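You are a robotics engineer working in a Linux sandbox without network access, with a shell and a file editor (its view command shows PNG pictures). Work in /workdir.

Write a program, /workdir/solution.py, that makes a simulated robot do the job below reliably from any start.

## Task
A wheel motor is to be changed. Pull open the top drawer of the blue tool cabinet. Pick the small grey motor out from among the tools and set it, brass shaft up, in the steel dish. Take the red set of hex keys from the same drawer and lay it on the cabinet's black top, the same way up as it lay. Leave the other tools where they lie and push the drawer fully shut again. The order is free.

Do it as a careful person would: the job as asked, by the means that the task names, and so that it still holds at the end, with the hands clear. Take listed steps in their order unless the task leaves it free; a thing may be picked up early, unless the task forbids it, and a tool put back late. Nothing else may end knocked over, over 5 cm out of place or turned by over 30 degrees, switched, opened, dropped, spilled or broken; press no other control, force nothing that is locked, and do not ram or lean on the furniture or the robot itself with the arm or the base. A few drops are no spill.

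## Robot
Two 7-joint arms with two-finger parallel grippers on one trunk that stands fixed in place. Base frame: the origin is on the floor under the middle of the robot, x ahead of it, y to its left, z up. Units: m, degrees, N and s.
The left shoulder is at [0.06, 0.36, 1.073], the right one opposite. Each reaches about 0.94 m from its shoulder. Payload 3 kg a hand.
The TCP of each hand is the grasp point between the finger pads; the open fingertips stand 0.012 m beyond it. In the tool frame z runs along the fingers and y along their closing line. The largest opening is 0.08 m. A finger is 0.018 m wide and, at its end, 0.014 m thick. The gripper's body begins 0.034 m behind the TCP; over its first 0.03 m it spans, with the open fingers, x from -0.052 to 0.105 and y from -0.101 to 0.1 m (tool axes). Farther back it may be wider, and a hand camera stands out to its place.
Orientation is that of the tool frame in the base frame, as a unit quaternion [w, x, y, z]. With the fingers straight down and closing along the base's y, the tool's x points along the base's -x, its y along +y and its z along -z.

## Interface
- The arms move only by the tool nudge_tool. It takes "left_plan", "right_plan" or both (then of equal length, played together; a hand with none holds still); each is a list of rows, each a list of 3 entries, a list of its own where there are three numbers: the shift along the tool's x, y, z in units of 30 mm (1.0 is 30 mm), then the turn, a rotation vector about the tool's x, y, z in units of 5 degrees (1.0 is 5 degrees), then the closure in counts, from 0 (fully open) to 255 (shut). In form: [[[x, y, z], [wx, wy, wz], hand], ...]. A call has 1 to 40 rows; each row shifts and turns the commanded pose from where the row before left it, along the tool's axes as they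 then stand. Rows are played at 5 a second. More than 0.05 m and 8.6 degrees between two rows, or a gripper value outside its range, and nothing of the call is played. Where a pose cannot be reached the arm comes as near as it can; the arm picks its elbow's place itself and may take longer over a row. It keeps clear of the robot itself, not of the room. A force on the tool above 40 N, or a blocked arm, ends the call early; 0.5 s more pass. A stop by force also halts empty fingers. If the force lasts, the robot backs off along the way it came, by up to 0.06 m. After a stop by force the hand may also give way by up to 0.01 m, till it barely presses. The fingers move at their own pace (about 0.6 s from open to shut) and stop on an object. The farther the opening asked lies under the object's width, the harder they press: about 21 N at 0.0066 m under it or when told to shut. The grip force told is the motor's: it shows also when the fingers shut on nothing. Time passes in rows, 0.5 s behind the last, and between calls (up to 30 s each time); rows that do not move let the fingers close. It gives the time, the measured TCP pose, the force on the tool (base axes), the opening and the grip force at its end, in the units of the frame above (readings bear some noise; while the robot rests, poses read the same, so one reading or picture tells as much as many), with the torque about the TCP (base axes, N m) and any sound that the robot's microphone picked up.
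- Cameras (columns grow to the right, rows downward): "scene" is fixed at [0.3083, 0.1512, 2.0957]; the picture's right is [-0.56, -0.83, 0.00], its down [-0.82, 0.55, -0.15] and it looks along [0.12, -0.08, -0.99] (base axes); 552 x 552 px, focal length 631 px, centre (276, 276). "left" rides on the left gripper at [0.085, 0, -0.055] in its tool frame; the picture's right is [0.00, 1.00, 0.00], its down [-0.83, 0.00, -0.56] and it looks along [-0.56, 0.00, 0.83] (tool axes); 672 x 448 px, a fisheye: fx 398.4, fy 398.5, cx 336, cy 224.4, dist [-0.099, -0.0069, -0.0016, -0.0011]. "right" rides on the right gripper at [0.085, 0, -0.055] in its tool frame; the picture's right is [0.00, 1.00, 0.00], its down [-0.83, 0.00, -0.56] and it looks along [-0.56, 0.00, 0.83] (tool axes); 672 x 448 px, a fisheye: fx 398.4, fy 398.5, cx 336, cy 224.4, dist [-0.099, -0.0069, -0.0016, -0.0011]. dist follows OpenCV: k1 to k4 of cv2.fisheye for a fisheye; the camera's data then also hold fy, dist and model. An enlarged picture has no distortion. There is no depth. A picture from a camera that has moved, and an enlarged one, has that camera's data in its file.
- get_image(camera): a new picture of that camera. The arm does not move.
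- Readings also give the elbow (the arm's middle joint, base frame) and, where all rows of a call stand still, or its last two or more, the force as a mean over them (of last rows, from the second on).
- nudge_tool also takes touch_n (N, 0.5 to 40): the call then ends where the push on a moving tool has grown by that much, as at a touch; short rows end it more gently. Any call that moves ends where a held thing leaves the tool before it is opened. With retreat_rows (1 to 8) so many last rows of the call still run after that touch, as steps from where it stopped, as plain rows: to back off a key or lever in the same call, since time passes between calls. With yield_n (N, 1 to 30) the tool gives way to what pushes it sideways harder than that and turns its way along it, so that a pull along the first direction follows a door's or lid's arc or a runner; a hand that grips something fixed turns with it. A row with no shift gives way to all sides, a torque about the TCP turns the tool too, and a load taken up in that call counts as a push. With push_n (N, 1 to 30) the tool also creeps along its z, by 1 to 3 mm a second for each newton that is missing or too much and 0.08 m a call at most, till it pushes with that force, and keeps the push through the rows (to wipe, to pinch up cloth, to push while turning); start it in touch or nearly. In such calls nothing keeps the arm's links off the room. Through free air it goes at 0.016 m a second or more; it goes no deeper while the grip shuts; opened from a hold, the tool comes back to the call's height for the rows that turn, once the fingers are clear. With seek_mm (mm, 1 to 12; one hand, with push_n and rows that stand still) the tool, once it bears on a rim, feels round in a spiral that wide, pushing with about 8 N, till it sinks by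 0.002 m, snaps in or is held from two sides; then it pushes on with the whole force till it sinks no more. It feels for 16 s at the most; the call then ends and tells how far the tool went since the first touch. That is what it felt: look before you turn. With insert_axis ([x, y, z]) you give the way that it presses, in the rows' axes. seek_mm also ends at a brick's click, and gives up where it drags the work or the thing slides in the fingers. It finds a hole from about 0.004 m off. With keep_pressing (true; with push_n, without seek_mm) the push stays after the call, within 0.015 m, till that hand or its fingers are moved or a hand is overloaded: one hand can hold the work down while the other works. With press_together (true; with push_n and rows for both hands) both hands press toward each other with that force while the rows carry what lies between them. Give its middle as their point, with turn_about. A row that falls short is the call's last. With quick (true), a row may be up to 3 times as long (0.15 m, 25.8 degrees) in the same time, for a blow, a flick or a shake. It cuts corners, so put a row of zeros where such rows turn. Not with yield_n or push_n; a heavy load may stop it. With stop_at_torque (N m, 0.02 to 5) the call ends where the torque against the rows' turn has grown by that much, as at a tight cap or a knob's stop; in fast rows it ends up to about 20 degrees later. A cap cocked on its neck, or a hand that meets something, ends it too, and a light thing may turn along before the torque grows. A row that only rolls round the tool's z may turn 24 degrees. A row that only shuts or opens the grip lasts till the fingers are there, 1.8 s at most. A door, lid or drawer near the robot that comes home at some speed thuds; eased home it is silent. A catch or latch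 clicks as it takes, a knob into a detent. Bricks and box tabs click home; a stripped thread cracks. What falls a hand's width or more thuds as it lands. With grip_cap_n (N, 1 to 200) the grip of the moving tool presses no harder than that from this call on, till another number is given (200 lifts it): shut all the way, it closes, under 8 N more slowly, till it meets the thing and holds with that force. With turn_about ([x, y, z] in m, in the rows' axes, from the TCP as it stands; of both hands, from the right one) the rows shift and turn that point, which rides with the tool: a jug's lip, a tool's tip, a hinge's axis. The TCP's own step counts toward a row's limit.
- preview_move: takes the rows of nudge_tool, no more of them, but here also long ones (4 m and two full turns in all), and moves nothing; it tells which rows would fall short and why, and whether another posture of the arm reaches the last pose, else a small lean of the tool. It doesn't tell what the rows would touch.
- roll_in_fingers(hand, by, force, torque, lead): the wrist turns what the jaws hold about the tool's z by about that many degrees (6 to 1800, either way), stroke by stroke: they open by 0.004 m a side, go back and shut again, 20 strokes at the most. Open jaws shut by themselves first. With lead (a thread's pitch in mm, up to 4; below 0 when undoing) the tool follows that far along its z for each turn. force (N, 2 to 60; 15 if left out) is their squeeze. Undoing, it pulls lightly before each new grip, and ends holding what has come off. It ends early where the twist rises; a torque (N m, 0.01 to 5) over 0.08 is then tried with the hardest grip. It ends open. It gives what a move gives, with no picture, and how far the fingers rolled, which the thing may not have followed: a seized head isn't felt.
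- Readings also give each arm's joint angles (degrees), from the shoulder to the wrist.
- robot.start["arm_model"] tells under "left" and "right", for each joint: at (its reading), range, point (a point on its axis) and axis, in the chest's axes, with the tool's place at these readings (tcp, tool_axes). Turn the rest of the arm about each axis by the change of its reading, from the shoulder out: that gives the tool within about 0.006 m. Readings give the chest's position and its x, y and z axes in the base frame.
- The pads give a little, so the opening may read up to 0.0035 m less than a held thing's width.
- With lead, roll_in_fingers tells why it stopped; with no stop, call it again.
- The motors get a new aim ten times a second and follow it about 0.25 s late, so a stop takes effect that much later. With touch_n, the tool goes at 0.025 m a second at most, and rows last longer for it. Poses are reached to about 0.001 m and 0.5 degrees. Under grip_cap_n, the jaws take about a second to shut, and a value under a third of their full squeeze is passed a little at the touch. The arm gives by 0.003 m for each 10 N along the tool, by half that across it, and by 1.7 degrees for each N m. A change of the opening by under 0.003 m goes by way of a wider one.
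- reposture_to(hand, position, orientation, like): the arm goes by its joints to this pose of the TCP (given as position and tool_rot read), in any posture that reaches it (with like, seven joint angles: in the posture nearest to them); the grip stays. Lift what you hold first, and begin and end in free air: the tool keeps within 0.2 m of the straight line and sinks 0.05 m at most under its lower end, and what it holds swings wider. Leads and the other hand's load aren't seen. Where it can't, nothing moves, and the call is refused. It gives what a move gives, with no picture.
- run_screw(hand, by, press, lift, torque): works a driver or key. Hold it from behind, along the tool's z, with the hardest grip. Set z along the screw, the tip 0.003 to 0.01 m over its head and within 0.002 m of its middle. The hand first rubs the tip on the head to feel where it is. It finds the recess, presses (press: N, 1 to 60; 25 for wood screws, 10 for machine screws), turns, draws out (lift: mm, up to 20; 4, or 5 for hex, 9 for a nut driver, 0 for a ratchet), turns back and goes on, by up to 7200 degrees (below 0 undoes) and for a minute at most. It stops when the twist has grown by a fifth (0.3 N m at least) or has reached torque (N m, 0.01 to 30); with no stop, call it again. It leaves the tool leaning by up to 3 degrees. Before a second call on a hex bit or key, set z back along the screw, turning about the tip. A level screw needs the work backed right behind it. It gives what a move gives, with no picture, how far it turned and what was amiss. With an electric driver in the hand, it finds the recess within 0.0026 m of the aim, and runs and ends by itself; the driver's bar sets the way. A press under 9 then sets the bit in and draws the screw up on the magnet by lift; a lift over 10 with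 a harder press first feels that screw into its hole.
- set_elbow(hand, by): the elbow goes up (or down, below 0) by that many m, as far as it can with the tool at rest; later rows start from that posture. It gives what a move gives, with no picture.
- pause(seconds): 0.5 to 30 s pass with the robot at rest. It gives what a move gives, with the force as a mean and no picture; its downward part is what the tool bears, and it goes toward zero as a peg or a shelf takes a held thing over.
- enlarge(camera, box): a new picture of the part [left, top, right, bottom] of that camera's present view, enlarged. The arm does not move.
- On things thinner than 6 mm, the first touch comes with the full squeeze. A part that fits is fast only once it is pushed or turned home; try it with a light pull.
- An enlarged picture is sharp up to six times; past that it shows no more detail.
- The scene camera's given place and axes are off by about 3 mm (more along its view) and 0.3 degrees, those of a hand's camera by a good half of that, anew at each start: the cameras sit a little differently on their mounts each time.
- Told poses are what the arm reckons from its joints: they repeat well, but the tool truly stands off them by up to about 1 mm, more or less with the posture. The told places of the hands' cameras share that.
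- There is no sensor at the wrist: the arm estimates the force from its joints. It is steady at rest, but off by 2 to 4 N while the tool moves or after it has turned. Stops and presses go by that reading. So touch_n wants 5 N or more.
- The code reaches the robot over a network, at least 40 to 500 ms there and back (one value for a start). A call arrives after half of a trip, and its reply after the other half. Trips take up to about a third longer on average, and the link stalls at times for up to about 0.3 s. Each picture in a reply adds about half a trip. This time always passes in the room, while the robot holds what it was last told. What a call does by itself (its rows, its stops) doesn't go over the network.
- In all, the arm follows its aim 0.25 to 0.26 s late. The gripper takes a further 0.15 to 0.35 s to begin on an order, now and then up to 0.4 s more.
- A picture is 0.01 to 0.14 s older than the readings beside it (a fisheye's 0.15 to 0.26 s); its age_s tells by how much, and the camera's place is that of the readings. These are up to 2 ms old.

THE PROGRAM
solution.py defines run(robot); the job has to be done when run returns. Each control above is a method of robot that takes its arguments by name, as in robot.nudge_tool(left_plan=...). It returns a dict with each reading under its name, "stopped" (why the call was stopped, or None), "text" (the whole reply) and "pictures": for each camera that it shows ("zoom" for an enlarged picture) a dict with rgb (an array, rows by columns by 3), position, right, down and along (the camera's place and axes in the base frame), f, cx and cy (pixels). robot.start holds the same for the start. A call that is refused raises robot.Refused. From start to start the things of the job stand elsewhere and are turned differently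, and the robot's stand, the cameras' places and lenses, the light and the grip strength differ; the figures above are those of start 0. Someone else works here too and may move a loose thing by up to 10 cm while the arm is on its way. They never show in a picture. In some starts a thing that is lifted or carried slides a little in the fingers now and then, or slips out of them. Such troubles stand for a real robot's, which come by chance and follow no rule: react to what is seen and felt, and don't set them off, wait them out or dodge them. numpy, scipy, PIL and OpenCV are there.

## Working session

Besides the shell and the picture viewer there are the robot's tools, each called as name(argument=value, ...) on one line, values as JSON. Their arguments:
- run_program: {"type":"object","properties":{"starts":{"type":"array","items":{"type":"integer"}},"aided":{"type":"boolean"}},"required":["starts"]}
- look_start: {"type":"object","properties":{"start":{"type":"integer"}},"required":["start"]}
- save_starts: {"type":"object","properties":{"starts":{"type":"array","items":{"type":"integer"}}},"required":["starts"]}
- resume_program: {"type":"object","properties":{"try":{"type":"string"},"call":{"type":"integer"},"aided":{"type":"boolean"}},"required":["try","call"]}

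Start 0 reads:
time_s: 0.0
left_position: [0.5269, 0.2299, 1.2451]
left_tool_rot: [0.0, 0.001, 1.0, 0.0]
left_contact_force: [0.0, 0.0, 0.0]
left_moment: [0.0, 0.0, 0.0]
left_opening: 0.0802
left_grip_force: 0.0
left_joint angles: [7.2, -13.5, 7.2, 107.8, 1.7, 85.6, 14.1]
left_elbow: [0.0652, 0.349, 1.399]
right_position: [0.5035, -0.1182, 1.2681]
right_tool_rot: [0.0, 0.0, 1.0, 0.0]
right_contact_force: [0.0, 0.0, 0.0]
right_moment: [0.0, 0.0, 0.0]
right_opening: 0.0802
right_grip_force: 0.1
right_joint angles: [22.8, -9.0, 5.2, 99.8, 0.8, 89.2, 28.0]
right_elbow: [0.086, -0.3408, 1.3979]
chest position: [-0.0001, 0.0001, 1.073]
chest axes: [[1.0, -0.0004, 0.0], [0.0004, 1.0, 0.0], [0.0, 0.0, 1.0]]
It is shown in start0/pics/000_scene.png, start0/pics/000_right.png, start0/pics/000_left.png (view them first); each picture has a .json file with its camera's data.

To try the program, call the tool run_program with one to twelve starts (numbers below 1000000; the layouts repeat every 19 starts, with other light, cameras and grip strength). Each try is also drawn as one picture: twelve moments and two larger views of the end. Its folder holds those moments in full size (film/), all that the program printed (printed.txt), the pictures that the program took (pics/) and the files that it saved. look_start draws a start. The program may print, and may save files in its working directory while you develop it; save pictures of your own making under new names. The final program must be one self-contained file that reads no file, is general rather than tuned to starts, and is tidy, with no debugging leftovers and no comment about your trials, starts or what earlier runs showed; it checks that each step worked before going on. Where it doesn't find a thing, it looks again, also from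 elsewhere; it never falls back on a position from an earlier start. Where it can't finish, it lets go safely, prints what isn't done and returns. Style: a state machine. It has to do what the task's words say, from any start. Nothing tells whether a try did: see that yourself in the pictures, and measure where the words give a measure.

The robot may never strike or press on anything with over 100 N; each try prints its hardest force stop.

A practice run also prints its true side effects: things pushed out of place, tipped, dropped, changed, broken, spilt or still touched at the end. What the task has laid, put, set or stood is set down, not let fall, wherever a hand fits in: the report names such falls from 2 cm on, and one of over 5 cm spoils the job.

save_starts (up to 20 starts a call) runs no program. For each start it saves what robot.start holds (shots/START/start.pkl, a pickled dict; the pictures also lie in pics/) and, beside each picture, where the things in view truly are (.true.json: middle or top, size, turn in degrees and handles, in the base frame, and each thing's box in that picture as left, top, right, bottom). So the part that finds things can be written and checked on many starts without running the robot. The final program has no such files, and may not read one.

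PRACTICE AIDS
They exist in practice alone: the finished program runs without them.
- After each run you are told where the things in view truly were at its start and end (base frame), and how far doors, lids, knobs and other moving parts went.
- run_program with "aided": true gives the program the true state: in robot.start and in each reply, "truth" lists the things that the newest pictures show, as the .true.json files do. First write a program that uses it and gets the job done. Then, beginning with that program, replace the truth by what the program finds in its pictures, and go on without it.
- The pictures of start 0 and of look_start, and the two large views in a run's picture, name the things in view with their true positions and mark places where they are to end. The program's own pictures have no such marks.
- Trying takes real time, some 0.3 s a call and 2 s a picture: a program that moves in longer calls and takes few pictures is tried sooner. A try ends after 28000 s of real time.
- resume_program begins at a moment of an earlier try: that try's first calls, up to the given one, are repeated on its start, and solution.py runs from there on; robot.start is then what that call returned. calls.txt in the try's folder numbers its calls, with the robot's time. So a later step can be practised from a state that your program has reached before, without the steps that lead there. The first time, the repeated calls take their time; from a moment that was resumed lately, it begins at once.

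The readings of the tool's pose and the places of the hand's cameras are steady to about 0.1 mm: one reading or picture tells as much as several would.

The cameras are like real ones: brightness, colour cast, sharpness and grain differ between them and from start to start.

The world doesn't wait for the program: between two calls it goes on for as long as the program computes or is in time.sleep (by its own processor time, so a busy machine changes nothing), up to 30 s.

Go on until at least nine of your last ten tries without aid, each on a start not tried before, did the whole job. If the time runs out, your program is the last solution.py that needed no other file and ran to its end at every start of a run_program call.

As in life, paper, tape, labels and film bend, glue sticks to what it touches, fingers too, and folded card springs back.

```bash
cd /workdir; ls -laR . | head -50; cat start0/pics/*.json; nproc; free -g; python3 -c "import cv2, scipy, numpy; print(cv2.__version__, scipy.__version__, numpy.__version__)"
```

```text
.:
total 16
drwxr-xr-x  4 agent agent 4096 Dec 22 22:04 .
drwxr-xr-x 22 root  root  4096 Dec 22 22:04 ..
drwxr-xr-x  2 agent agent 4096 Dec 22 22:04 pics
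drwxr-xr-x  3 agent agent 4096 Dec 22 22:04 start0

./pics:
total 8
drwxr-xr-x 2 agent agent 4096 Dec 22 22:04 .
drwxr-xr-x 4 agent agent 4096 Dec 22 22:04 ..

./start0:
total 12
drwxr-xr-x 3 agent agent 4096 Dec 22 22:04 .
drwxr-xr-x 4 agent agent 4096 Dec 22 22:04 ..
drwxr-xr-x 2 agent agent 4096 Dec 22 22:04 pics

./start0/pics:
total 1256
drwxr-xr-x 2 agent agent   4096 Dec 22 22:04 .
drwxr-xr-x 3 agent agent   4096 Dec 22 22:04 ..
-rw-r--r-- 1 agent agent    272 Jan  1  1970 000_left.json
-rw-r--r-- 1 agent agent 386402 Jan  1  1970 000_left.png
-rw-r--r-- 1 agent agent    272 Jan  1  1970 000_right.json
-rw-r--r-- 1 agent agent 392234 Jan  1  1970 000_right.png
-rw-r--r-- 1 agent agent    198 Jan  1  1970 000_scene.json
-rw-r--r-- 1 agent agent 483100 Jan  1  1970 000_scene.png
{"position": [0.4422, 0.2304, 1.3007], "right": [0.0025, 1.0, 0.0006], "down": [0.8278, -0.0024, 0.5611], "along": [0.5611, -0.001, -0.8278], "f": 398.4, "cx": 336.0, "cy": 224.4, "fy": 398.5, "dist": [-0.099, -0.0069, -0.0016, -0.0011], "model": "fisheye", "age_s": 0.25}{"position": [0.4191, -0.1179, 1.3226], "right": [0.0021, 1.0, 0.0002], "down": [0.8271, -0.0018, 0.562], "along": [0.562, -0.001, -0.8271], "f": 398.4, "cx": 336.0, "cy": 224.4, "fy": 398.5, "dist": [-0.099, -0.0069, -0.0016, -0.0011], "model": "fisheye", "age_s": 0.207}{"position": [0.3083, 0.1512, 2.0957], "right": [-0.5563, -0.831, 0.0], "down": [-0.8218, 0.5502, -0.1483], "along": [0.1232, -0.0825, -0.9889], "f": 631.4, "cx": 276.0, "cy": 276.0, "age_s": 0.038}2
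               total        used        free      shared  buff/cache   available
Mem:               3           0           3           0           0           3
Swap:              0           0           0
4.12.0 1.16.1 2.3.5
```

View /workdir/start0/pics/000_scene.png

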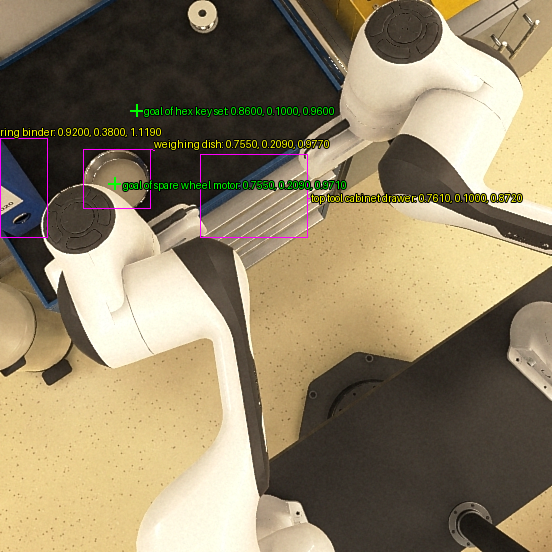

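View /workdir/start0/pics/000_right.png

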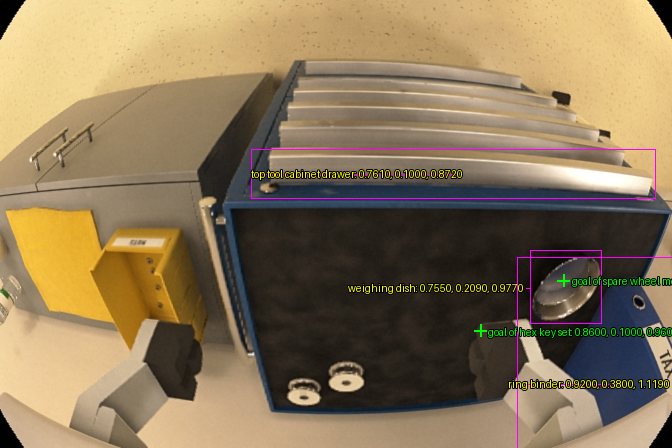

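View /workdir/start0/pics/000_left.png

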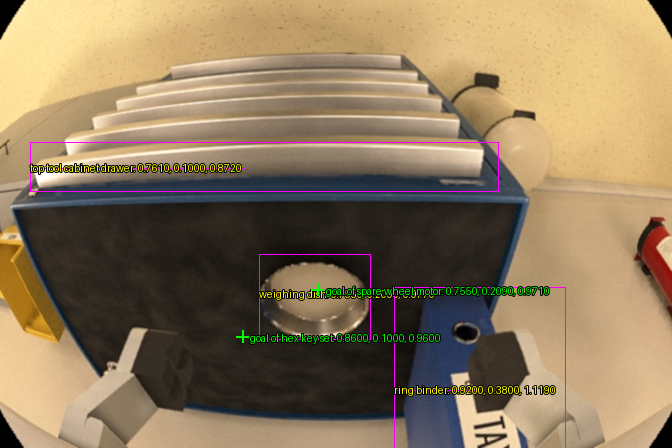

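save_starts(starts=[0,1,2,3,4,5,6,7,8,9,10,11,12,13,14,15,16,17,18])

```text
shots/0: start.pkl, pics/000_scene.true.json, pics/000_right.true.json, pics/000_left.true.json
shots/1: start.pkl, pics/000_scene.true.json, pics/000_right.true.json, pics/000_left.true.json
shots/2: start.pkl, pics/000_scene.true.json, pics/000_right.true.json, pics/000_left.true.json
shots/3: start.pkl, pics/000_scene.true.json, pics/000_right.true.json, pics/000_left.true.json
shots/4: start.pkl, pics/000_scene.true.json, pics/000_right.true.json, pics/000_left.true.json
shots/5: start.pkl, pics/000_scene.true.json, pics/000_right.true.json, pics/000_left.true.json
shots/6: start.pkl, pics/000_scene.true.json, pics/000_right.true.json, pics/000_left.true.json
shots/7: start.pkl, pics/000_scene.true.json, pics/000_right.true.json, pics/000_left.true.json
shots/8: start.pkl, pics/000_scene.true.json, pics/000_right.true.json, pics/000_left.true.json
shots/9: start.pkl, pics/000_scene.true.json, pics/000_right.true.json, pics/000_left.true.json
shots/10: start.pkl, pics/000_scene.true.json, pics/000_right.true.json, pics/000_left.true.json
shots/11: start.pkl, pics/000_scene.true.json, pics/000_right.true.json, pics/000_left.true.json
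shots/12: start.pkl, pics/000_scene.true.json, pics/000_right.true.json, pics/000_left.true.json
shots/13: start.pkl, pics/000_scene.true.json, pics/000_right.true.json, pics/000_left.true.json
shots/14: start.pkl, pics/000_scene.true.json, pics/000_right.true.json, pics/000_left.true.json
shots/15: start.pkl, pics/000_scene.true.json, pics/000_right.true.json, pics/000_left.true.json
shots/16: start.pkl, pics/000_scene.true.json, pics/000_right.true.json, pics/000_left.true.json
shots/17: start.pkl, pics/000_scene.true.json, pics/000_right.true.json, pics/000_left.true.json
shots/18: start.pkl, pics/000_scene.true.json, pics/000_right.true.json, pics/000_left.true.json
```

```bash
cd /workdir; ls -R shots/0; cat shots/0/pics/*.true.json; python3 -c "
import pickle
s=pickle.load(open('shots/0/start.pkl','rb'))
for k,v in s.items():
    if k=='pictures':
        for c,p in v.items(): print(c,{a:(b if a!='rgb' else b.shape) for a,b in p.items()})
    else: print(k,':',v)
"
```

```text
shots/0:
pics
start.pkl

shots/0/pics:
000_left.json
000_left.png
000_left.true.json
000_right.json
000_right.png
000_right.true.json
000_scene.json
000_scene.png
000_scene.true.json
{"time_s": 0.0, "things": [{"name": "top tool cabinet drawer", "centre": [0.761, 0.1, 0.872], "handles": [[0.598, 0.1, 0.912]], "moves": "slides", "axis": [-1.0, 0.0, 0.0], "now": 0.0, "shut_open": [0.0, 0.375], "box": [30, 142, 498, 191]}, {"name": "weigh dish", "top": [0.755, 0.209, 0.971], "size": [0.075, 0.075], "yaw": -173.0}, {"name": "tool cabinet top", "top": [0.86, 0.1, 0.96], "size": [0.656, 0.436], "yaw": -90.0}, {"name": "weighing dish", "centre": [0.755, 0.209, 0.977], "size": [0.12, 0.117, 0.034], "yaw": -173.0, "tilt": 0, "foot_top_z": [0.96, 0.994], "box": [259, 254, 370, 339]}, {"name": "ring binder",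 "centre": [0.92, 0.38, 1.119], "size": [0.078, 0.285, 0.318], "yaw": -90.0, "tilt": 0, "foot_top_z": [0.96, 1.278], "box": [394, 287, 565, 499]}]}{"time_s": 0.0, "things": [{"name": "top tool cabinet drawer", "centre": [0.761, 0.1, 0.872], "handles": [[0.598, 0.1, 0.912]], "moves": "slides", "axis": [-1.0, 0.0, 0.0], "now": 0.0, "shut_open": [0.0, 0.375], "box": [251, 149, 655, 198]}, {"name": "weigh dish", "top": [0.755, 0.209, 0.971], "size": [0.075, 0.075], "yaw": -173.0}, {"name": "tool cabinet top", "top": [0.86, 0.1, 0.96], "size": [0.656, 0.436], "yaw": -90.0}, {"name": "weighing dish", "centre": [0.755, 0.209, 0.977], "size": [0.12, 0.117, 0.034], "yaw": -173.0, "tilt": 0, "foot_top_z": [0.96, 0.994], "box": [530, 250, 601, 323]}, {"name": "ring binder", "centre": [0.92, 0.38, 1.119], "size": [0.078, 0.285, 0.318], "yaw": -90.0, "tilt": 0, "foot_top_z": [0.96, 1.278], "box": [517, 257, 721, 508]}]}{"time_s": 0.0, "things": [{"name": "top tool cabinet drawer", "centre": [0.761, 0.1, 0.872], "handles": [[0.598, 0.1, 0.912]], "moves": "slides", "axis": [-1.0, 0.0, 0.0], "now": 0.0, "shut_open": [0.0, 0.375], "box": [200, 154, 307, 237]}, {"name": "weigh dish", "top": [0.755, 0.209, 0.971], "size": [0.075, 0.075], "yaw": -173.0}, {"name": "tool cabinet top", "top": [0.86, 0.1, 0.96], "size": [0.656, 0.436], "yaw": -90.0}, {"name": "weighing dish", "centre": [0.755, 0.209, 0.977], "size": [0.12, 0.117, 0.034], "yaw": -173.0, "tilt": 0, "foot_top_z": [0.96, 0.994], "box": [83, 149, 150, 208]}, {"name": "ring binder", "centre": [0.92, 0.38, 1.119], "size": [0.078, 0.285, 0.318], "yaw": -90.0, "tilt": 0, "foot_top_z": [0.96, 1.278], "box": [0, 138, 47, 237]}]}stopped : None
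text : time_s: 0.0
left_position: [0.5269, 0.2299, 1.2451]
left_tool_rot: [0.0, 0.001, 1.0, 0.0]
left_contact_force: [0.0, 0.0, 0.0]
left_moment: [0.0, 0.0, 0.0]
left_opening: 0.0802
left_grip_force: 0.0
left_joint angles: [7.2, -13.5, 7.2, 107.8, 1.7, 85.6, 14.1]
left_elbow: [0.0652, 0.349, 1.399]
right_position: [0.5035, -0.1182, 1.2681]
right_tool_rot: [0.0, 0.0, 1.0, 0.0]
right_contact_force: [0.0, 0.0, 0.0]
right_moment: [0.0, 0.0, 0.0]
right_opening: 0.0802
right_grip_force: 0.1
right_joint angles: [22.8, -9.0, 5.2, 99.8, 0.8, 89.2, 28.0]
right_elbow: [0.086, -0.3408, 1.3979]
chest position: [-0.0001, 0.0001, 1.073]
chest axes: [[1.0, -0.0004, 0.0], [0.0004, 1.0, 0.0], [0.0, 0.0, 1.0]]
time_s : 0.0
left_position : [0.5269, 0.2299, 1.2451]
left_tool_rot : [0.0, 0.001, 1.0, 0.0]
left_contact_force : [0.0, 0.0, 0.0]
left_moment : [0.0, 0.0, 0.0]
left_opening : 0.0802
left_grip_force : 0.0
left_joint angles : [7.2, -13.5, 7.2, 107.8, 1.7, 85.6, 14.1]
left_elbow : [0.0652, 0.349, 1.399]
right_position : [0.5035, -0.1182, 1.2681]
right_tool_rot : [0.0, 0.0, 1.0, 0.0]
right_contact_force : [0.0, 0.0, 0.0]
right_moment : [0.0, 0.0, 0.0]
right_opening : 0.0802
right_grip_force : 0.1
right_joint angles : [22.8, -9.0, 5.2, 99.8, 0.8, 89.2, 28.0]
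right_elbow : [0.086, -0.3408, 1.3979]
chest position : [-0.0001, 0.0001, 1.073]
chest axes : [[1.0, -0.0004, 0.0], [0.0004, 1.0, 0.0], [0.0, 0.0, 1.0]]
scene {'position': array([0.3083, 0.1512, 2.0957]), 'right': array([-0.5563, -0.831 ,  0.    ]), 'down': array([-0.8218,  0.5502, -0.1483]), 'along': array([ 0.1232, -0.0825, -0.9889]), 'f': 631.4, 'cx': 276.0, 'cy': 276.0, 'age_s': 0.038, 'rgb': (552, 552, 3)}
right {'position': array([ 0.4191, -0.1179,  1.3226]), 'right': array([2.1e-03, 1.0e+00, 2.0e-04]), 'down': array([ 0.8271, -0.0018,  0.562 ]), 'along': array([ 0.562 , -0.001 , -0.8271]), 'f': 398.4, 'cx': 336.0, 'cy': 224.4, 'fy': 398.5, 'dist': array([-0.099 , -0.0069, -0.0016, -0.0011]), 'model': 'fisheye', 'age_s': 0.207, 'rgb': (448, 672, 3)}
left {'position': array([0.4422, 0.2304, 1.3007]), 'right': array([2.5e-03, 1.0e+00, 6.0e-04]), 'down': array([ 0.8278, -0.0024,  0.5611]), 'along': array([ 0.5611, -0.001 , -0.8278]), 'f': 398.4, 'cx': 336.0, 'cy': 224.4, 'fy': 398.5, 'dist': array([-0.099 , -0.0069, -0.0016, -0.0011]), 'model': 'fisheye', 'age_s': 0.25, 'rgb': (448, 672, 3)}
arm_model : {'left': {'at': [7.22, -13.48, 7.25, 107.78, 1.67, 85.64, 14.09], 'range': [[-164.0, 164.0], [-99.0, 99.0], [-164.0, 164.0], [6.0, 174.0], [-164.0, 164.0], [-33.0, 179.0], [-209.0, 119.0]], 'point': [[0.06, 0.36, 0.0], [0.06, 0.36, 0.0], [-0.0131, 0.3693, 0.3073], [0.0646, 0.3489, 0.3264], [0.4414, 0.2515, 0.3792], [0.4414, 0.2515, 0.3792], [0.5267, 0.2301, 0.2721]], 'axis': [[0.0, 0.0, -1.0], [0.1256, 0.9921, 0.0], [0.2313, -0.0293, -0.9724], [0.2463, 0.9687, 0.0294], [-0.9669, 0.2435, 0.0766], [0.2443, 0.9697, 0.0003], [0.0004, -0.0004, 1.0]], 'slides': [False, False, False, False, False, False, False], 'tcp': [0.5266, 0.2301, 0.1721], 'tool_axes': [[-1.0, 0.0008, 0.0005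], [0.0008, 1.0, 0.0004], [-0.0004, 0.0004, -1.0]]}, 'right': {'at': [22.8, -9.02, 5.25, 99.79, 0.82, 89.17, 27.98], 'range': [[-164.0, 164.0], [-99.0, 99.0], [-164.0, 164.0], [6.0, 174.0], [-164.0, 164.0], [-33.0, 179.0], [-209.0, 119.0]], 'point': [[0.06, -0.36, 0.0], [0.06, -0.36, 0.0], [0.0143, -0.3792, 0.3121], [0.0862, -0.3408, 0.325], [0.4258, -0.1592, 0.4021], [0.4258, -0.1592, 0.4021], [0.5035, -0.1179, 0.2951]], 'axis': [[0.0, 0.0, 1.0], [-0.3875, 0.9219, 0.0], [-0.1446, -0.0608, 0.9876], [-0.4691, 0.883, -0.0143], [0.8831, 0.4689, -0.014], [-0.469, 0.8832, 0.0], [0.0004, 0.0002, -1.0]], 'slides': [False, False, False, False, False, False, False], 'tcp': [0.5036, -0.1178, 0.1951], 'tool_axes': [[-1.0, 0.0002, -0.0004], [0.0002, 1.0, 0.0002], [0.0004, 0.0002, -1.0]]}}
```

```bash
cd /workdir; python3 -c "
import pickle,json,glob
for i in range(19):
    s=pickle.load(open(f'shots/{i}/start.pkl','rb'))
    print('==',i,s['left_position'],s['right_position'],s['chest position'],s['chest axes'][0], s['pictures']['scene']['position'])
    seen={}
    for f in glob.glob(f'shots/{i}/pics/*.true.json'):
        d=json.load(open(f))
        for t in (d if isinstance(d,list) else d.get('things',d)):
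            seen[t['name']]=t
    for n,t in seen.items():
        print('   ',{k:v for k,v in t.items() if k not in('box',)})
"
```

```text
== 0 [0.5269, 0.2299, 1.2451] [0.5035, -0.1182, 1.2681] [-0.0001, 0.0001, 1.073] [1.0, -0.0004, 0.0] [0.3083 0.1512 2.0957]
    {'name': 'top tool cabinet drawer', 'centre': [0.761, 0.1, 0.872], 'handles': [[0.598, 0.1, 0.912]], 'moves': 'slides', 'axis': [-1.0, 0.0, 0.0], 'now': 0.0, 'shut_open': [0.0, 0.375]}
    {'name': 'weigh dish', 'top': [0.755, 0.209, 0.971], 'size': [0.075, 0.075], 'yaw': -173.0}
    {'name': 'tool cabinet top', 'top': [0.86, 0.1, 0.96], 'size': [0.656, 0.436], 'yaw': -90.0}
    {'name': 'weighing dish', 'centre': [0.755, 0.209, 0.977], 'size': [0.12, 0.117, 0.034], 'yaw': -173.0, 'tilt': 0, 'foot_top_z': [0.96, 0.994]}
    {'name': 'ring binder', 'centre': [0.92, 0.38, 1.119], 'size': [0.078, 0.285, 0.318], 'yaw': -90.0, 'tilt': 0, 'foot_top_z': [0.96, 1.278]}
== 1 [0.5153, 0.2321, 1.1797] [0.5399, -0.2522, 1.195] [-0.0001, 0.0, 1.073] [1.0, -0.0004, 0.0] [ 0.596  -0.137   2.1244]
    {'name': 'top tool cabinet drawer', 'centre': [0.761, 0.0, 0.872], 'handles': [[0.598, 0.0, 0.912]], 'moves': 'slides', 'axis': [-1.0, 0.0, 0.0], 'now': 0.0, 'shut_open': [0.0, 0.375]}
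    {'name': 'weigh dish', 'top': [0.787, -0.025, 0.971], 'size': [0.075, 0.075], 'yaw': -159.0}
    {'name': 'tool cabinet top', 'top': [0.86, 0.0, 0.96], 'size': [0.656, 0.436], 'yaw': -90.0}
    {'name': 'weighing dish', 'centre': [0.787, -0.025, 0.977], 'size': [0.12, 0.117, 0.034], 'yaw': -159.0, 'tilt': 0, 'foot_top_z': [0.96, 0.994]}
    {'name': 'ring binder', 'centre': [0.92, 0.28, 1.119], 'size': [0.078, 0.285, 0.318], 'yaw': -90.0, 'tilt': 0, 'foot_top_z': [0.96, 1.278]}
== 2 [0.4745, 0.1007, 1.2691] [0.506, -0.2954, 1.2242] [0.0002, -0.0, 1.073] [1.0, 0.0, 0.0] [0.9225 0.026  2.0761]
    {'name': 'top tool cabinet drawer', 'centre': [0.761, 0.0, 0.872], 'handles': [[0.598, 0.0, 0.912]], 'moves': 'slides', 'axis': [-1.0, 0.0, 0.0], 'now': 0.0, 'shut_open': [0.0, 0.375]}
    {'name': 'weigh dish', 'top': [0.724, 0.005, 0.971], 'size': [0.075, 0.075], 'yaw': 13.0}
    {'name': 'tool cabinet top', 'top': [0.86, 0.0, 0.96], 'size': [0.656, 0.436], 'yaw': -90.0}
    {'name': 'weighing dish', 'centre': [0.724, 0.005, 0.977], 'size': [0.12, 0.117, 0.034], 'yaw': 13.0, 'tilt': 0, 'foot_top_z': [0.96, 0.994]}
== 3 [0.5963, 0.192, 1.2261] [0.5413, -0.2387, 1.2329] [-0.0, 0.0001, 1.073] [1.0, -0.0004, 0.0] [0.4054 0.0325 2.1186]
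    {'name': 'top tool cabinet drawer', 'centre': [0.761, 0.05, 0.872], 'handles': [[0.598, 0.05, 0.912]], 'moves': 'slides', 'axis': [-1.0, 0.0, 0.0], 'now': 0.0, 'shut_open': [0.0, 0.375]}
    {'name': 'weigh dish', 'top': [0.807, 0.019, 0.971], 'size': [0.075, 0.075], 'yaw': 18.0}
    {'name': 'tool cabinet top', 'top': [0.86, 0.05, 0.96], 'size': [0.656, 0.436], 'yaw': -90.0}
    {'name': 'ring binder', 'centre': [0.92, 0.33, 1.119], 'size': [0.078, 0.285, 0.318], 'yaw': -90.0, 'tilt': 0, 'foot_top_z': [0.96, 1.278]}
    {'name': 'weighing dish', 'centre': [0.807, 0.019, 0.977], 'size': [0.12, 0.117, 0.034], 'yaw': 18.0, 'tilt': 0, 'foot_top_z': [0.96, 0.994]}
== 4 [0.5493, 0.3673, 1.1872] [0.596, -0.1798, 1.2543] [0.0001, 0.0, 1.0733] [1.0, -0.0004, 0.0] [ 0.2114 -0.15    2.0452]
    {'name': 'top tool cabinet drawer', 'centre': [0.761, 0.05, 0.872], 'handles': [[0.598, 0.05, 0.912]], 'moves': 'slides', 'axis': [-1.0, 0.0, 0.0], 'now': 0.0, 'shut_open': [0.0, 0.375]}
    {'name': 'weigh dish', 'top': [0.707, 0.099, 0.971], 'size': [0.075, 0.075], 'yaw': 54.0}
    {'name': 'tool cabinet top', 'top': [0.86, 0.05, 0.96], 'size': [0.656, 0.436], 'yaw': -90.0}
    {'name': 'ring binder', 'centre': [0.92, 0.33, 1.119], 'size': [0.078, 0.285, 0.318], 'yaw': -90.0, 'tilt': 0, 'foot_top_z': [0.96, 1.278]}
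    {'name': 'weighing dish', 'centre': [0.707, 0.099, 0.977], 'size': [0.12, 0.117, 0.034], 'yaw': 54.0, 'tilt': 0, 'foot_top_z': [0.96, 0.994]}
== 5 [0.5467, 0.1091, 1.2102] [0.4459, -0.2696, 1.2587] [-0.0, -0.0001, 1.0731] [1.0, 0.0, 0.0] [ 0.4277 -0.2376  2.1006]
    {'name': 'top tool cabinet drawer', 'centre': [0.711, 0.0, 0.872], 'handles': [[0.548, 0.0, 0.912]], 'moves': 'slides', 'axis': [-1.0, 0.0, 0.0], 'now': 0.0, 'shut_open': [0.0, 0.375]}
    {'name': 'weigh dish', 'top': [0.686, 0.115, 0.971], 'size': [0.075, 0.075], 'yaw': 33.0}
    {'name': 'tool cabinet top', 'top': [0.81, 0.0, 0.96], 'size': [0.656, 0.436], 'yaw': -90.0}
    {'name': 'weighing dish', 'centre': [0.686, 0.115, 0.977], 'size': [0.12, 0.117, 0.034], 'yaw': 33.0, 'tilt': 0, 'foot_top_z': [0.96, 0.994]}
    {'name': 'ring binder', 'centre': [0.87, 0.28, 1.119], 'size': [0.078, 0.285, 0.318], 'yaw': -90.0, 'tilt': 0, 'foot_top_z': [0.96, 1.278]}
== 6 [0.5429, 0.1845, 1.2721] [0.5233, -0.2768, 1.2153] [0.0001, 0.0001, 1.0728] [1.0, 0.0, 0.0] [0.4595 0.1728 2.1119]
    {'name': 'top tool cabinet drawer', 'centre': [0.761, 0.0, 0.872], 'handles': [[0.598, 0.0, 0.912]], 'moves': 'slides', 'axis': [-1.0, 0.0, 0.0], 'now': 0.0, 'shut_open': [0.0, 0.375]}
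    {'name': 'weigh dish', 'top': [0.848, 0.097, 0.971], 'size': [0.075, 0.075], 'yaw': 94.0}
    {'name': 'tool cabinet top', 'top': [0.86, 0.0, 0.96], 'size': [0.656, 0.436], 'yaw': -90.0}
    {'name': 'ring binder', 'centre': [0.92, 0.28, 1.119], 'size': [0.078, 0.285, 0.318], 'yaw': -90.0, 'tilt': 0, 'foot_top_z': [0.96, 1.278]}
    {'name': 'weighing dish', 'centre': [0.848, 0.097, 0.977], 'size': [0.12, 0.117, 0.034], 'yaw': 94.0, 'tilt': 0, 'foot_top_z': [0.96, 0.994]}
== 7 [0.6558, 0.2422, 1.2031] [0.5271, -0.2466, 1.1702] [-0.0001, -0.0002, 1.073] [1.0, -0.0004, 0.0] [ 0.5737 -0.2259  2.0768]
    {'name': 'top tool cabinet drawer', 'centre': [0.761, 0.0, 0.872], 'handles': [[0.598, 0.0, 0.912]], 'moves': 'slides', 'axis': [-1.0, 0.0, 0.0], 'now': 0.0, 'shut_open': [0.0, 0.375]}
    {'name': 'weigh dish', 'top': [0.743, 0.023, 0.971], 'size': [0.075, 0.075], 'yaw': -105.0}
    {'name': 'tool cabinet top', 'top': [0.86, 0.0, 0.96], 'size': [0.656, 0.436], 'yaw': -90.0}
    {'name': 'ring binder', 'centre': [0.92, 0.28, 1.119], 'size': [0.078, 0.285, 0.318], 'yaw': -90.0, 'tilt': 0, 'foot_top_z': [0.96, 1.278]}
    {'name': 'weighing dish', 'centre': [0.743, 0.023, 0.977], 'size': [0.12, 0.117, 0.034], 'yaw': -105.0, 'tilt': 0, 'foot_top_z': [0.96, 0.994]}
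== 8 [0.605, 0.2355, 1.1833] [0.453, -0.2786, 1.1946] [-0.0, -0.0001, 1.0732] [1.0, 0.0, 0.0] [ 0.9052 -0.0284  2.0302]
    {'name': 'top tool cabinet drawer', 'centre': [0.711, 0.05, 0.872], 'handles': [[0.548, 0.05, 0.912]], 'moves': 'slides', 'axis': [-1.0, 0.0, 0.0], 'now': 0.0, 'shut_open': [0.0, 0.375]}
    {'name': 'weigh dish', 'top': [0.791, 0.074, 0.971], 'size': [0.075, 0.075], 'yaw': -172.0}
    {'name': 'tool cabinet top', 'top': [0.81, 0.05, 0.96], 'size': [0.656, 0.436], 'yaw': -90.0}
    {'name': 'ring binder', 'centre': [0.87, 0.33, 1.119], 'size': [0.078, 0.285, 0.318], 'yaw': -90.0, 'tilt': 0, 'foot_top_z': [0.96, 1.278]}
    {'name': 'weighing dish', 'centre': [0.791, 0.074, 0.977], 'size': [0.12, 0.117, 0.034], 'yaw': -172.0, 'tilt': 0, 'foot_top_z': [0.96, 0.994]}
== 9 [0.5206, 0.2692, 1.255] [0.6198, -0.2427, 1.1831] [0.0, -0.0, 1.073] [1.0, 0.0, 0.0] [0.9111 0.0451 2.0836]
    {'name': 'top tool cabinet drawer', 'centre': [0.761, 0.1, 0.872], 'handles': [[0.598, 0.1, 0.912]], 'moves': 'slides', 'axis': [-1.0, 0.0, 0.0], 'now': 0.0, 'shut_open': [0.0, 0.375]}
    {'name': 'weigh dish', 'top': [0.726, 0.176, 0.971], 'size': [0.075, 0.075], 'yaw': -69.0}
    {'name': 'tool cabinet top', 'top': [0.86, 0.1, 0.96], 'size': [0.656, 0.436], 'yaw': -90.0}
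    {'name': 'weighing dish', 'centre': [0.726, 0.176, 0.977], 'size': [0.12, 0.117, 0.034], 'yaw': -69.0, 'tilt': 0, 'foot_top_z': [0.96, 0.994]}
    {'name': 'solder reel', 'centre': [1.0, -0.17, 0.972], 'size': [0.054, 0.053, 0.024], 'yaw': 180.0, 'tilt': 0, 'foot_top_z': [0.96, 0.984]}
    {'name': 'ring binder', 'centre': [0.92, 0.38, 1.119], 'size': [0.078, 0.285, 0.318], 'yaw': -90.0, 'tilt': 0, 'foot_top_z': [0.96, 1.278]}
== 10 [0.5492, 0.1819, 1.1351] [0.6002, -0.2318, 1.1176] [-0.0001, 0.0002, 1.0731] [1.0, -0.0004, 0.0] [0.2252 0.0116 2.0366]
    {'name': 'top tool cabinet drawer', 'centre': [0.761, 0.1, 0.872], 'handles': [[0.598, 0.1, 0.912]], 'moves': 'slides', 'axis': [-1.0, 0.0, 0.0], 'now': 0.0, 'shut_open': [0.0, 0.375]}
    {'name': 'weigh dish', 'top': [0.849, 0.04, 0.971], 'size': [0.075, 0.075], 'yaw': -76.0}
    {'name': 'tool cabinet top', 'top': [0.86, 0.1, 0.96], 'size': [0.656, 0.436], 'yaw': -90.0}
    {'name': 'weighing dish', 'centre': [0.849, 0.04, 0.977], 'size': [0.12, 0.117, 0.034], 'yaw': -76.0, 'tilt': 0, 'foot_top_z': [0.96, 0.994]}
    {'name': 'solder reel', 'centre': [1.0, -0.17, 0.972], 'size': [0.054, 0.053, 0.024], 'yaw': 180.0, 'tilt': 0, 'foot_top_z': [0.96, 0.984]}
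    {'name': 'ring binder', 'centre': [0.92, 0.38, 1.119], 'size': [0.078, 0.285, 0.318], 'yaw': -90.0, 'tilt': 0, 'foot_top_z': [0.96, 1.278]}
    {'name': 'second tool cabinet drawer', 'centre': [0.761, 0.1, 0.779], 'handles': [[0.598, 0.1, 0.819]], 'moves': 'slides', 'axis': [-1.0, 0.0, 0.0], 'now': 0.0, 'shut_open': [0.0, 0.375]}
== 11 [0.5173, 0.2617, 1.2024] [0.6019, -0.264, 1.2507] [-0.0001, 0.0, 1.0729] [1.0, 0.0, 0.0] [ 0.7613 -0.2502  2.0877]
    {'name': 'top tool cabinet drawer', 'centre': [0.761, 0.0, 0.872], 'handles': [[0.598, 0.0, 0.912]], 'moves': 'slides', 'axis': [-1.0, 0.0, 0.0], 'now': 0.0, 'shut_open': [0.0, 0.375]}
    {'name': 'weigh dish', 'top': [0.858, 0.1, 0.971], 'size': [0.075, 0.075], 'yaw': -154.0}
    {'name': 'tool cabinet top', 'top': [0.86, 0.0, 0.96], 'size': [0.656, 0.436], 'yaw': -90.0}
    {'name': 'ring binder', 'centre': [0.92, 0.28, 1.119], 'size': [0.078, 0.285, 0.318], 'yaw': -90.0, 'tilt': 0, 'foot_top_z': [0.96, 1.278]}
    {'name': 'weighing dish', 'centre': [0.858, 0.1, 0.977], 'size': [0.12, 0.117, 0.034], 'yaw': -154.0, 'tilt': 0, 'foot_top_z': [0.96, 0.994]}
== 12 [0.6263, 0.2166, 1.2165] [0.6064, -0.2225, 1.2521] [-0.0, -0.0001, 1.073] [1.0, -0.0004, 0.0] [0.6086 0.1707 2.1262]
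    {'name': 'top tool cabinet drawer', 'centre': [0.761, 0.05, 0.872], 'handles': [[0.598, 0.05, 0.912]], 'moves': 'slides', 'axis': [-1.0, 0.0, 0.0], 'now': 0.0, 'shut_open': [0.0, 0.375]}
    {'name': 'weigh dish', 'top': [0.71, 0.115, 0.971], 'size': [0.075, 0.075], 'yaw': 111.0}
    {'name': 'tool cabinet top', 'top': [0.86, 0.05, 0.96], 'size': [0.656, 0.436], 'yaw': -90.0}
    {'name': 'weighing dish', 'centre': [0.71, 0.115, 0.977], 'size': [0.12, 0.117, 0.034], 'yaw': 111.0, 'tilt': 0, 'foot_top_z': [0.96, 0.994]}
    {'name': 'ring binder', 'centre': [0.92, 0.33, 1.119], 'size': [0.078, 0.285, 0.318], 'yaw': -90.0, 'tilt': 0, 'foot_top_z': [0.96, 1.278]}
    {'name': 'solder reel', 'centre': [0.95, -0.15, 0.972], 'size': [0.054, 0.053, 0.024], 'yaw': 180.0, 'tilt': 0, 'foot_top_z': [0.96, 0.984]}
== 13 [0.6653, 0.1246, 1.162] [0.5162, -0.3132, 1.1573] [0.0001, -0.0002, 1.0732] [1.0, -0.0004, 0.0] [ 0.7913 -0.199   2.0527]
    {'name': 'top tool cabinet drawer', 'centre': [0.711, 0.05, 0.872], 'handles': [[0.548, 0.05, 0.912]], 'moves': 'slides', 'axis': [-1.0, 0.0, 0.0], 'now': 0.0, 'shut_open': [0.0, 0.375]}
    {'name': 'weigh dish', 'top': [0.653, -0.006, 0.971], 'size': [0.075, 0.075], 'yaw': -19.0}
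    {'name': 'tool cabinet top', 'top': [0.81, 0.05, 0.96], 'size': [0.656, 0.436], 'yaw': -90.0}
    {'name': 'weighing dish', 'centre': [0.653, -0.006, 0.977], 'size': [0.12, 0.117, 0.034], 'yaw': -19.0, 'tilt': 0, 'foot_top_z': [0.96, 0.994]}
    {'name': 'ring binder', 'centre': [0.87, 0.33, 1.119], 'size': [0.078, 0.285, 0.318], 'yaw': -90.0, 'tilt': 0, 'foot_top_z': [0.96, 1.278]}
    {'name': 'second tool cabinet drawer', 'centre': [0.711, 0.05, 0.779], 'handles': [[0.548, 0.05, 0.819]], 'moves': 'slides', 'axis': [-1.0, 0.0, 0.0], 'now': 0.0, 'shut_open': [0.0, 0.375]}
    {'name': 'solder reel', 'centre': [0.9, -0.15, 0.972], 'size': [0.054, 0.053, 0.024], 'yaw': 180.0, 'tilt': 0, 'foot_top_z': [0.96, 0.984]}
== 14 [0.5836, 0.2196, 1.2233] [0.5599, -0.3319, 1.2528] [-0.0001, 0.0, 1.073] [1.0, 0.0, 0.0] [0.643  0.1227 2.1421]
    {'name': 'top tool cabinet drawer', 'centre': [0.761, 0.05, 0.872], 'handles': [[0.598, 0.05, 0.912]], 'moves': 'slides', 'axis': [-1.0, 0.0, 0.0], 'now': 0.0, 'shut_open': [0.0, 0.375]}
    {'name': 'weigh dish', 'top': [0.848, 0.007, 0.971], 'size': [0.075, 0.075], 'yaw': -74.0}
    {'name': 'tool cabinet top', 'top': [0.86, 0.05, 0.96], 'size': [0.656, 0.436], 'yaw': -90.0}
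    {'name': 'ring binder', 'centre': [0.92, 0.33, 1.119], 'size': [0.078, 0.285, 0.318], 'yaw': -90.0, 'tilt': 0, 'foot_top_z': [0.96, 1.278]}
    {'name': 'weighing dish', 'centre': [0.848, 0.007, 0.977], 'size': [0.12, 0.117, 0.034], 'yaw': -74.0, 'tilt': 0, 'foot_top_z': [0.96, 0.994]}
== 15 [0.4768, 0.0897, 1.2166] [0.5228, -0.2741, 1.2301] [-0.0002, -0.0001, 1.0729] [1.0, 0.0, 0.0] [ 0.5649 -0.1276  2.1246]
    {'name': 'top tool cabinet drawer', 'centre': [0.711, 0.0, 0.872], 'handles': [[0.548, 0.0, 0.912]], 'moves': 'slides', 'axis': [-1.0, 0.0, 0.0], 'now': 0.0, 'shut_open': [0.0, 0.375]}
    {'name': 'weigh dish', 'top': [0.679, 0.047, 0.971], 'size': [0.075, 0.075], 'yaw': 71.0}
    {'name': 'tool cabinet top', 'top': [0.81, 0.0, 0.96], 'size': [0.656, 0.436], 'yaw': -90.0}
    {'name': 'weighing dish', 'centre': [0.679, 0.047, 0.977], 'size': [0.12, 0.117, 0.034], 'yaw': 71.0, 'tilt': 0, 'foot_top_z': [0.96, 0.994]}
    {'name': 'ring binder', 'centre': [0.87, 0.28, 1.119], 'size': [0.078, 0.285, 0.318], 'yaw': -90.0, 'tilt': 0, 'foot_top_z': [0.96, 1.278]}
== 16 [0.4964, 0.2294, 1.2737] [0.6237, -0.2477, 1.1991] [0.0, -0.0001, 1.073] [1.0, -0.0004, 0.0] [0.8206 0.0662 2.1112]
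    {'name': 'top tool cabinet drawer', 'centre': [0.761, 0.1, 0.872], 'handles': [[0.598, 0.1, 0.912]], 'moves': 'slides', 'axis': [-1.0, 0.0, 0.0], 'now': 0.0, 'shut_open': [0.0, 0.375]}
    {'name': 'weigh dish', 'top': [0.858, 0.125, 0.971], 'size': [0.075, 0.075], 'yaw': 101.0}
    {'name': 'tool cabinet top', 'top': [0.86, 0.1, 0.96], 'size': [0.656, 0.436], 'yaw': -90.0}
    {'name': 'solder reel', 'centre': [1.0, -0.17, 0.972], 'size': [0.054, 0.053, 0.024], 'yaw': 180.0, 'tilt': 0, 'foot_top_z': [0.96, 0.984]}
== 17 [0.5295, 0.3009, 1.2202] [0.6105, -0.1679, 1.218] [-0.0001, -0.0001, 1.073] [1.0, -0.0004, 0.0] [0.7419 0.3623 2.0876]
    {'name': 'top tool cabinet drawer', 'centre': [0.761, 0.1, 0.872], 'handles': [[0.598, 0.1, 0.912]], 'moves': 'slides', 'axis': [-1.0, 0.0, 0.0], 'now': 0.0, 'shut_open': [0.0, 0.375]}
    {'name': 'weigh dish', 'top': [0.72, 0.213, 0.971], 'size': [0.075, 0.075], 'yaw': 90.0}
    {'name': 'tool cabinet top', 'top': [0.86, 0.1, 0.96], 'size': [0.656, 0.436], 'yaw': -90.0}
    {'name': 'weighing dish', 'centre': [0.72, 0.213, 0.977], 'size': [0.12, 0.117, 0.034], 'yaw': 90.0, 'tilt': 0, 'foot_top_z': [0.96, 0.994]}
    {'name': 'ring binder', 'centre': [0.92, 0.38, 1.119], 'size': [0.078, 0.285, 0.318], 'yaw': -90.0, 'tilt': 0, 'foot_top_z': [0.96, 1.278]}
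    {'name': 'solder reel', 'centre': [0.95, -0.1, 0.972], 'size': [0.054, 0.053, 0.024], 'yaw': 180.0, 'tilt': 0, 'foot_top_z': [0.96, 0.984]}
== 18 [0.4403, 0.2701, 1.2396] [0.5756, -0.0382, 1.2531] [-0.0002, 0.0001, 1.0731] [1.0, -0.0004, 0.0] [0.8295 0.0943 2.0836]
    {'name': 'top tool cabinet drawer', 'centre': [0.711, 0.2, 0.872], 'handles': [[0.548, 0.2, 0.912]], 'moves': 'slides', 'axis': [-1.0, 0.0, 0.0], 'now': 0.0, 'shut_open': [0.0, 0.375]}
    {'name': 'weigh dish', 'top': [0.776, 0.182, 0.971], 'size': [0.075, 0.075], 'yaw': -9.0}
    {'name': 'tool cabinet top', 'top': [0.81, 0.2, 0.96], 'size': [0.656, 0.436], 'yaw': -90.0}
    {'name': 'weighing dish', 'centre': [0.776, 0.182, 0.977], 'size': [0.12, 0.117, 0.034], 'yaw': -9.0, 'tilt': 0, 'foot_top_z': [0.96, 0.994]}
    {'name': 'solder reel', 'centre': [0.9, 0.0, 0.972], 'size': [0.054, 0.053, 0.024], 'yaw': 180.0, 'tilt': 0, 'foot_top_z': [0.96, 0.984]}
```

```bash
cd /workdir; mkdir -p dev; cat > dev/mont.py <<'E'
import pickle,numpy as np,cv2,sys
def mont(ims,cols,scale=1.0):
    ims=[cv2.resize(i,None,fx=scale,fy=scale,interpolation=cv2.INTER_AREA) for i in ims]
    h=max(i.shape[0] for i in ims);w=max(i.shape[1] for i in ims)
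    rows=(len(ims)+cols-1)//cols
    out=np.zeros((rows*h,cols*w,3),np.uint8)
    for k,i in enumerate(ims):
        if i.ndim==2:i=np.dstack([i]*3)
        out[(k//cols)*h:(k//cols)*h+i.shape[0],(k%cols)*w:(k%cols)*w+i.shape[1]]=i
    return out
def save(n,im): cv2.imwrite(n,im[...,::-1] if im.ndim==3 else im)
E
python3 -c "
import sys;sys.path.insert(0,'dev')
from mont import *
S=[pickle.load(open(f'shots/{i}/start.pkl','rb')) for i in range(19)]
save('dev/m_scene.png',mont([s['pictures']['scene']['rgb'] for s in S],5,0.65))
save('dev/m_right.png',mont([s['pictures']['right']['rgb'] for s in S],4,0.65))
"
```

```text
(no output)
```

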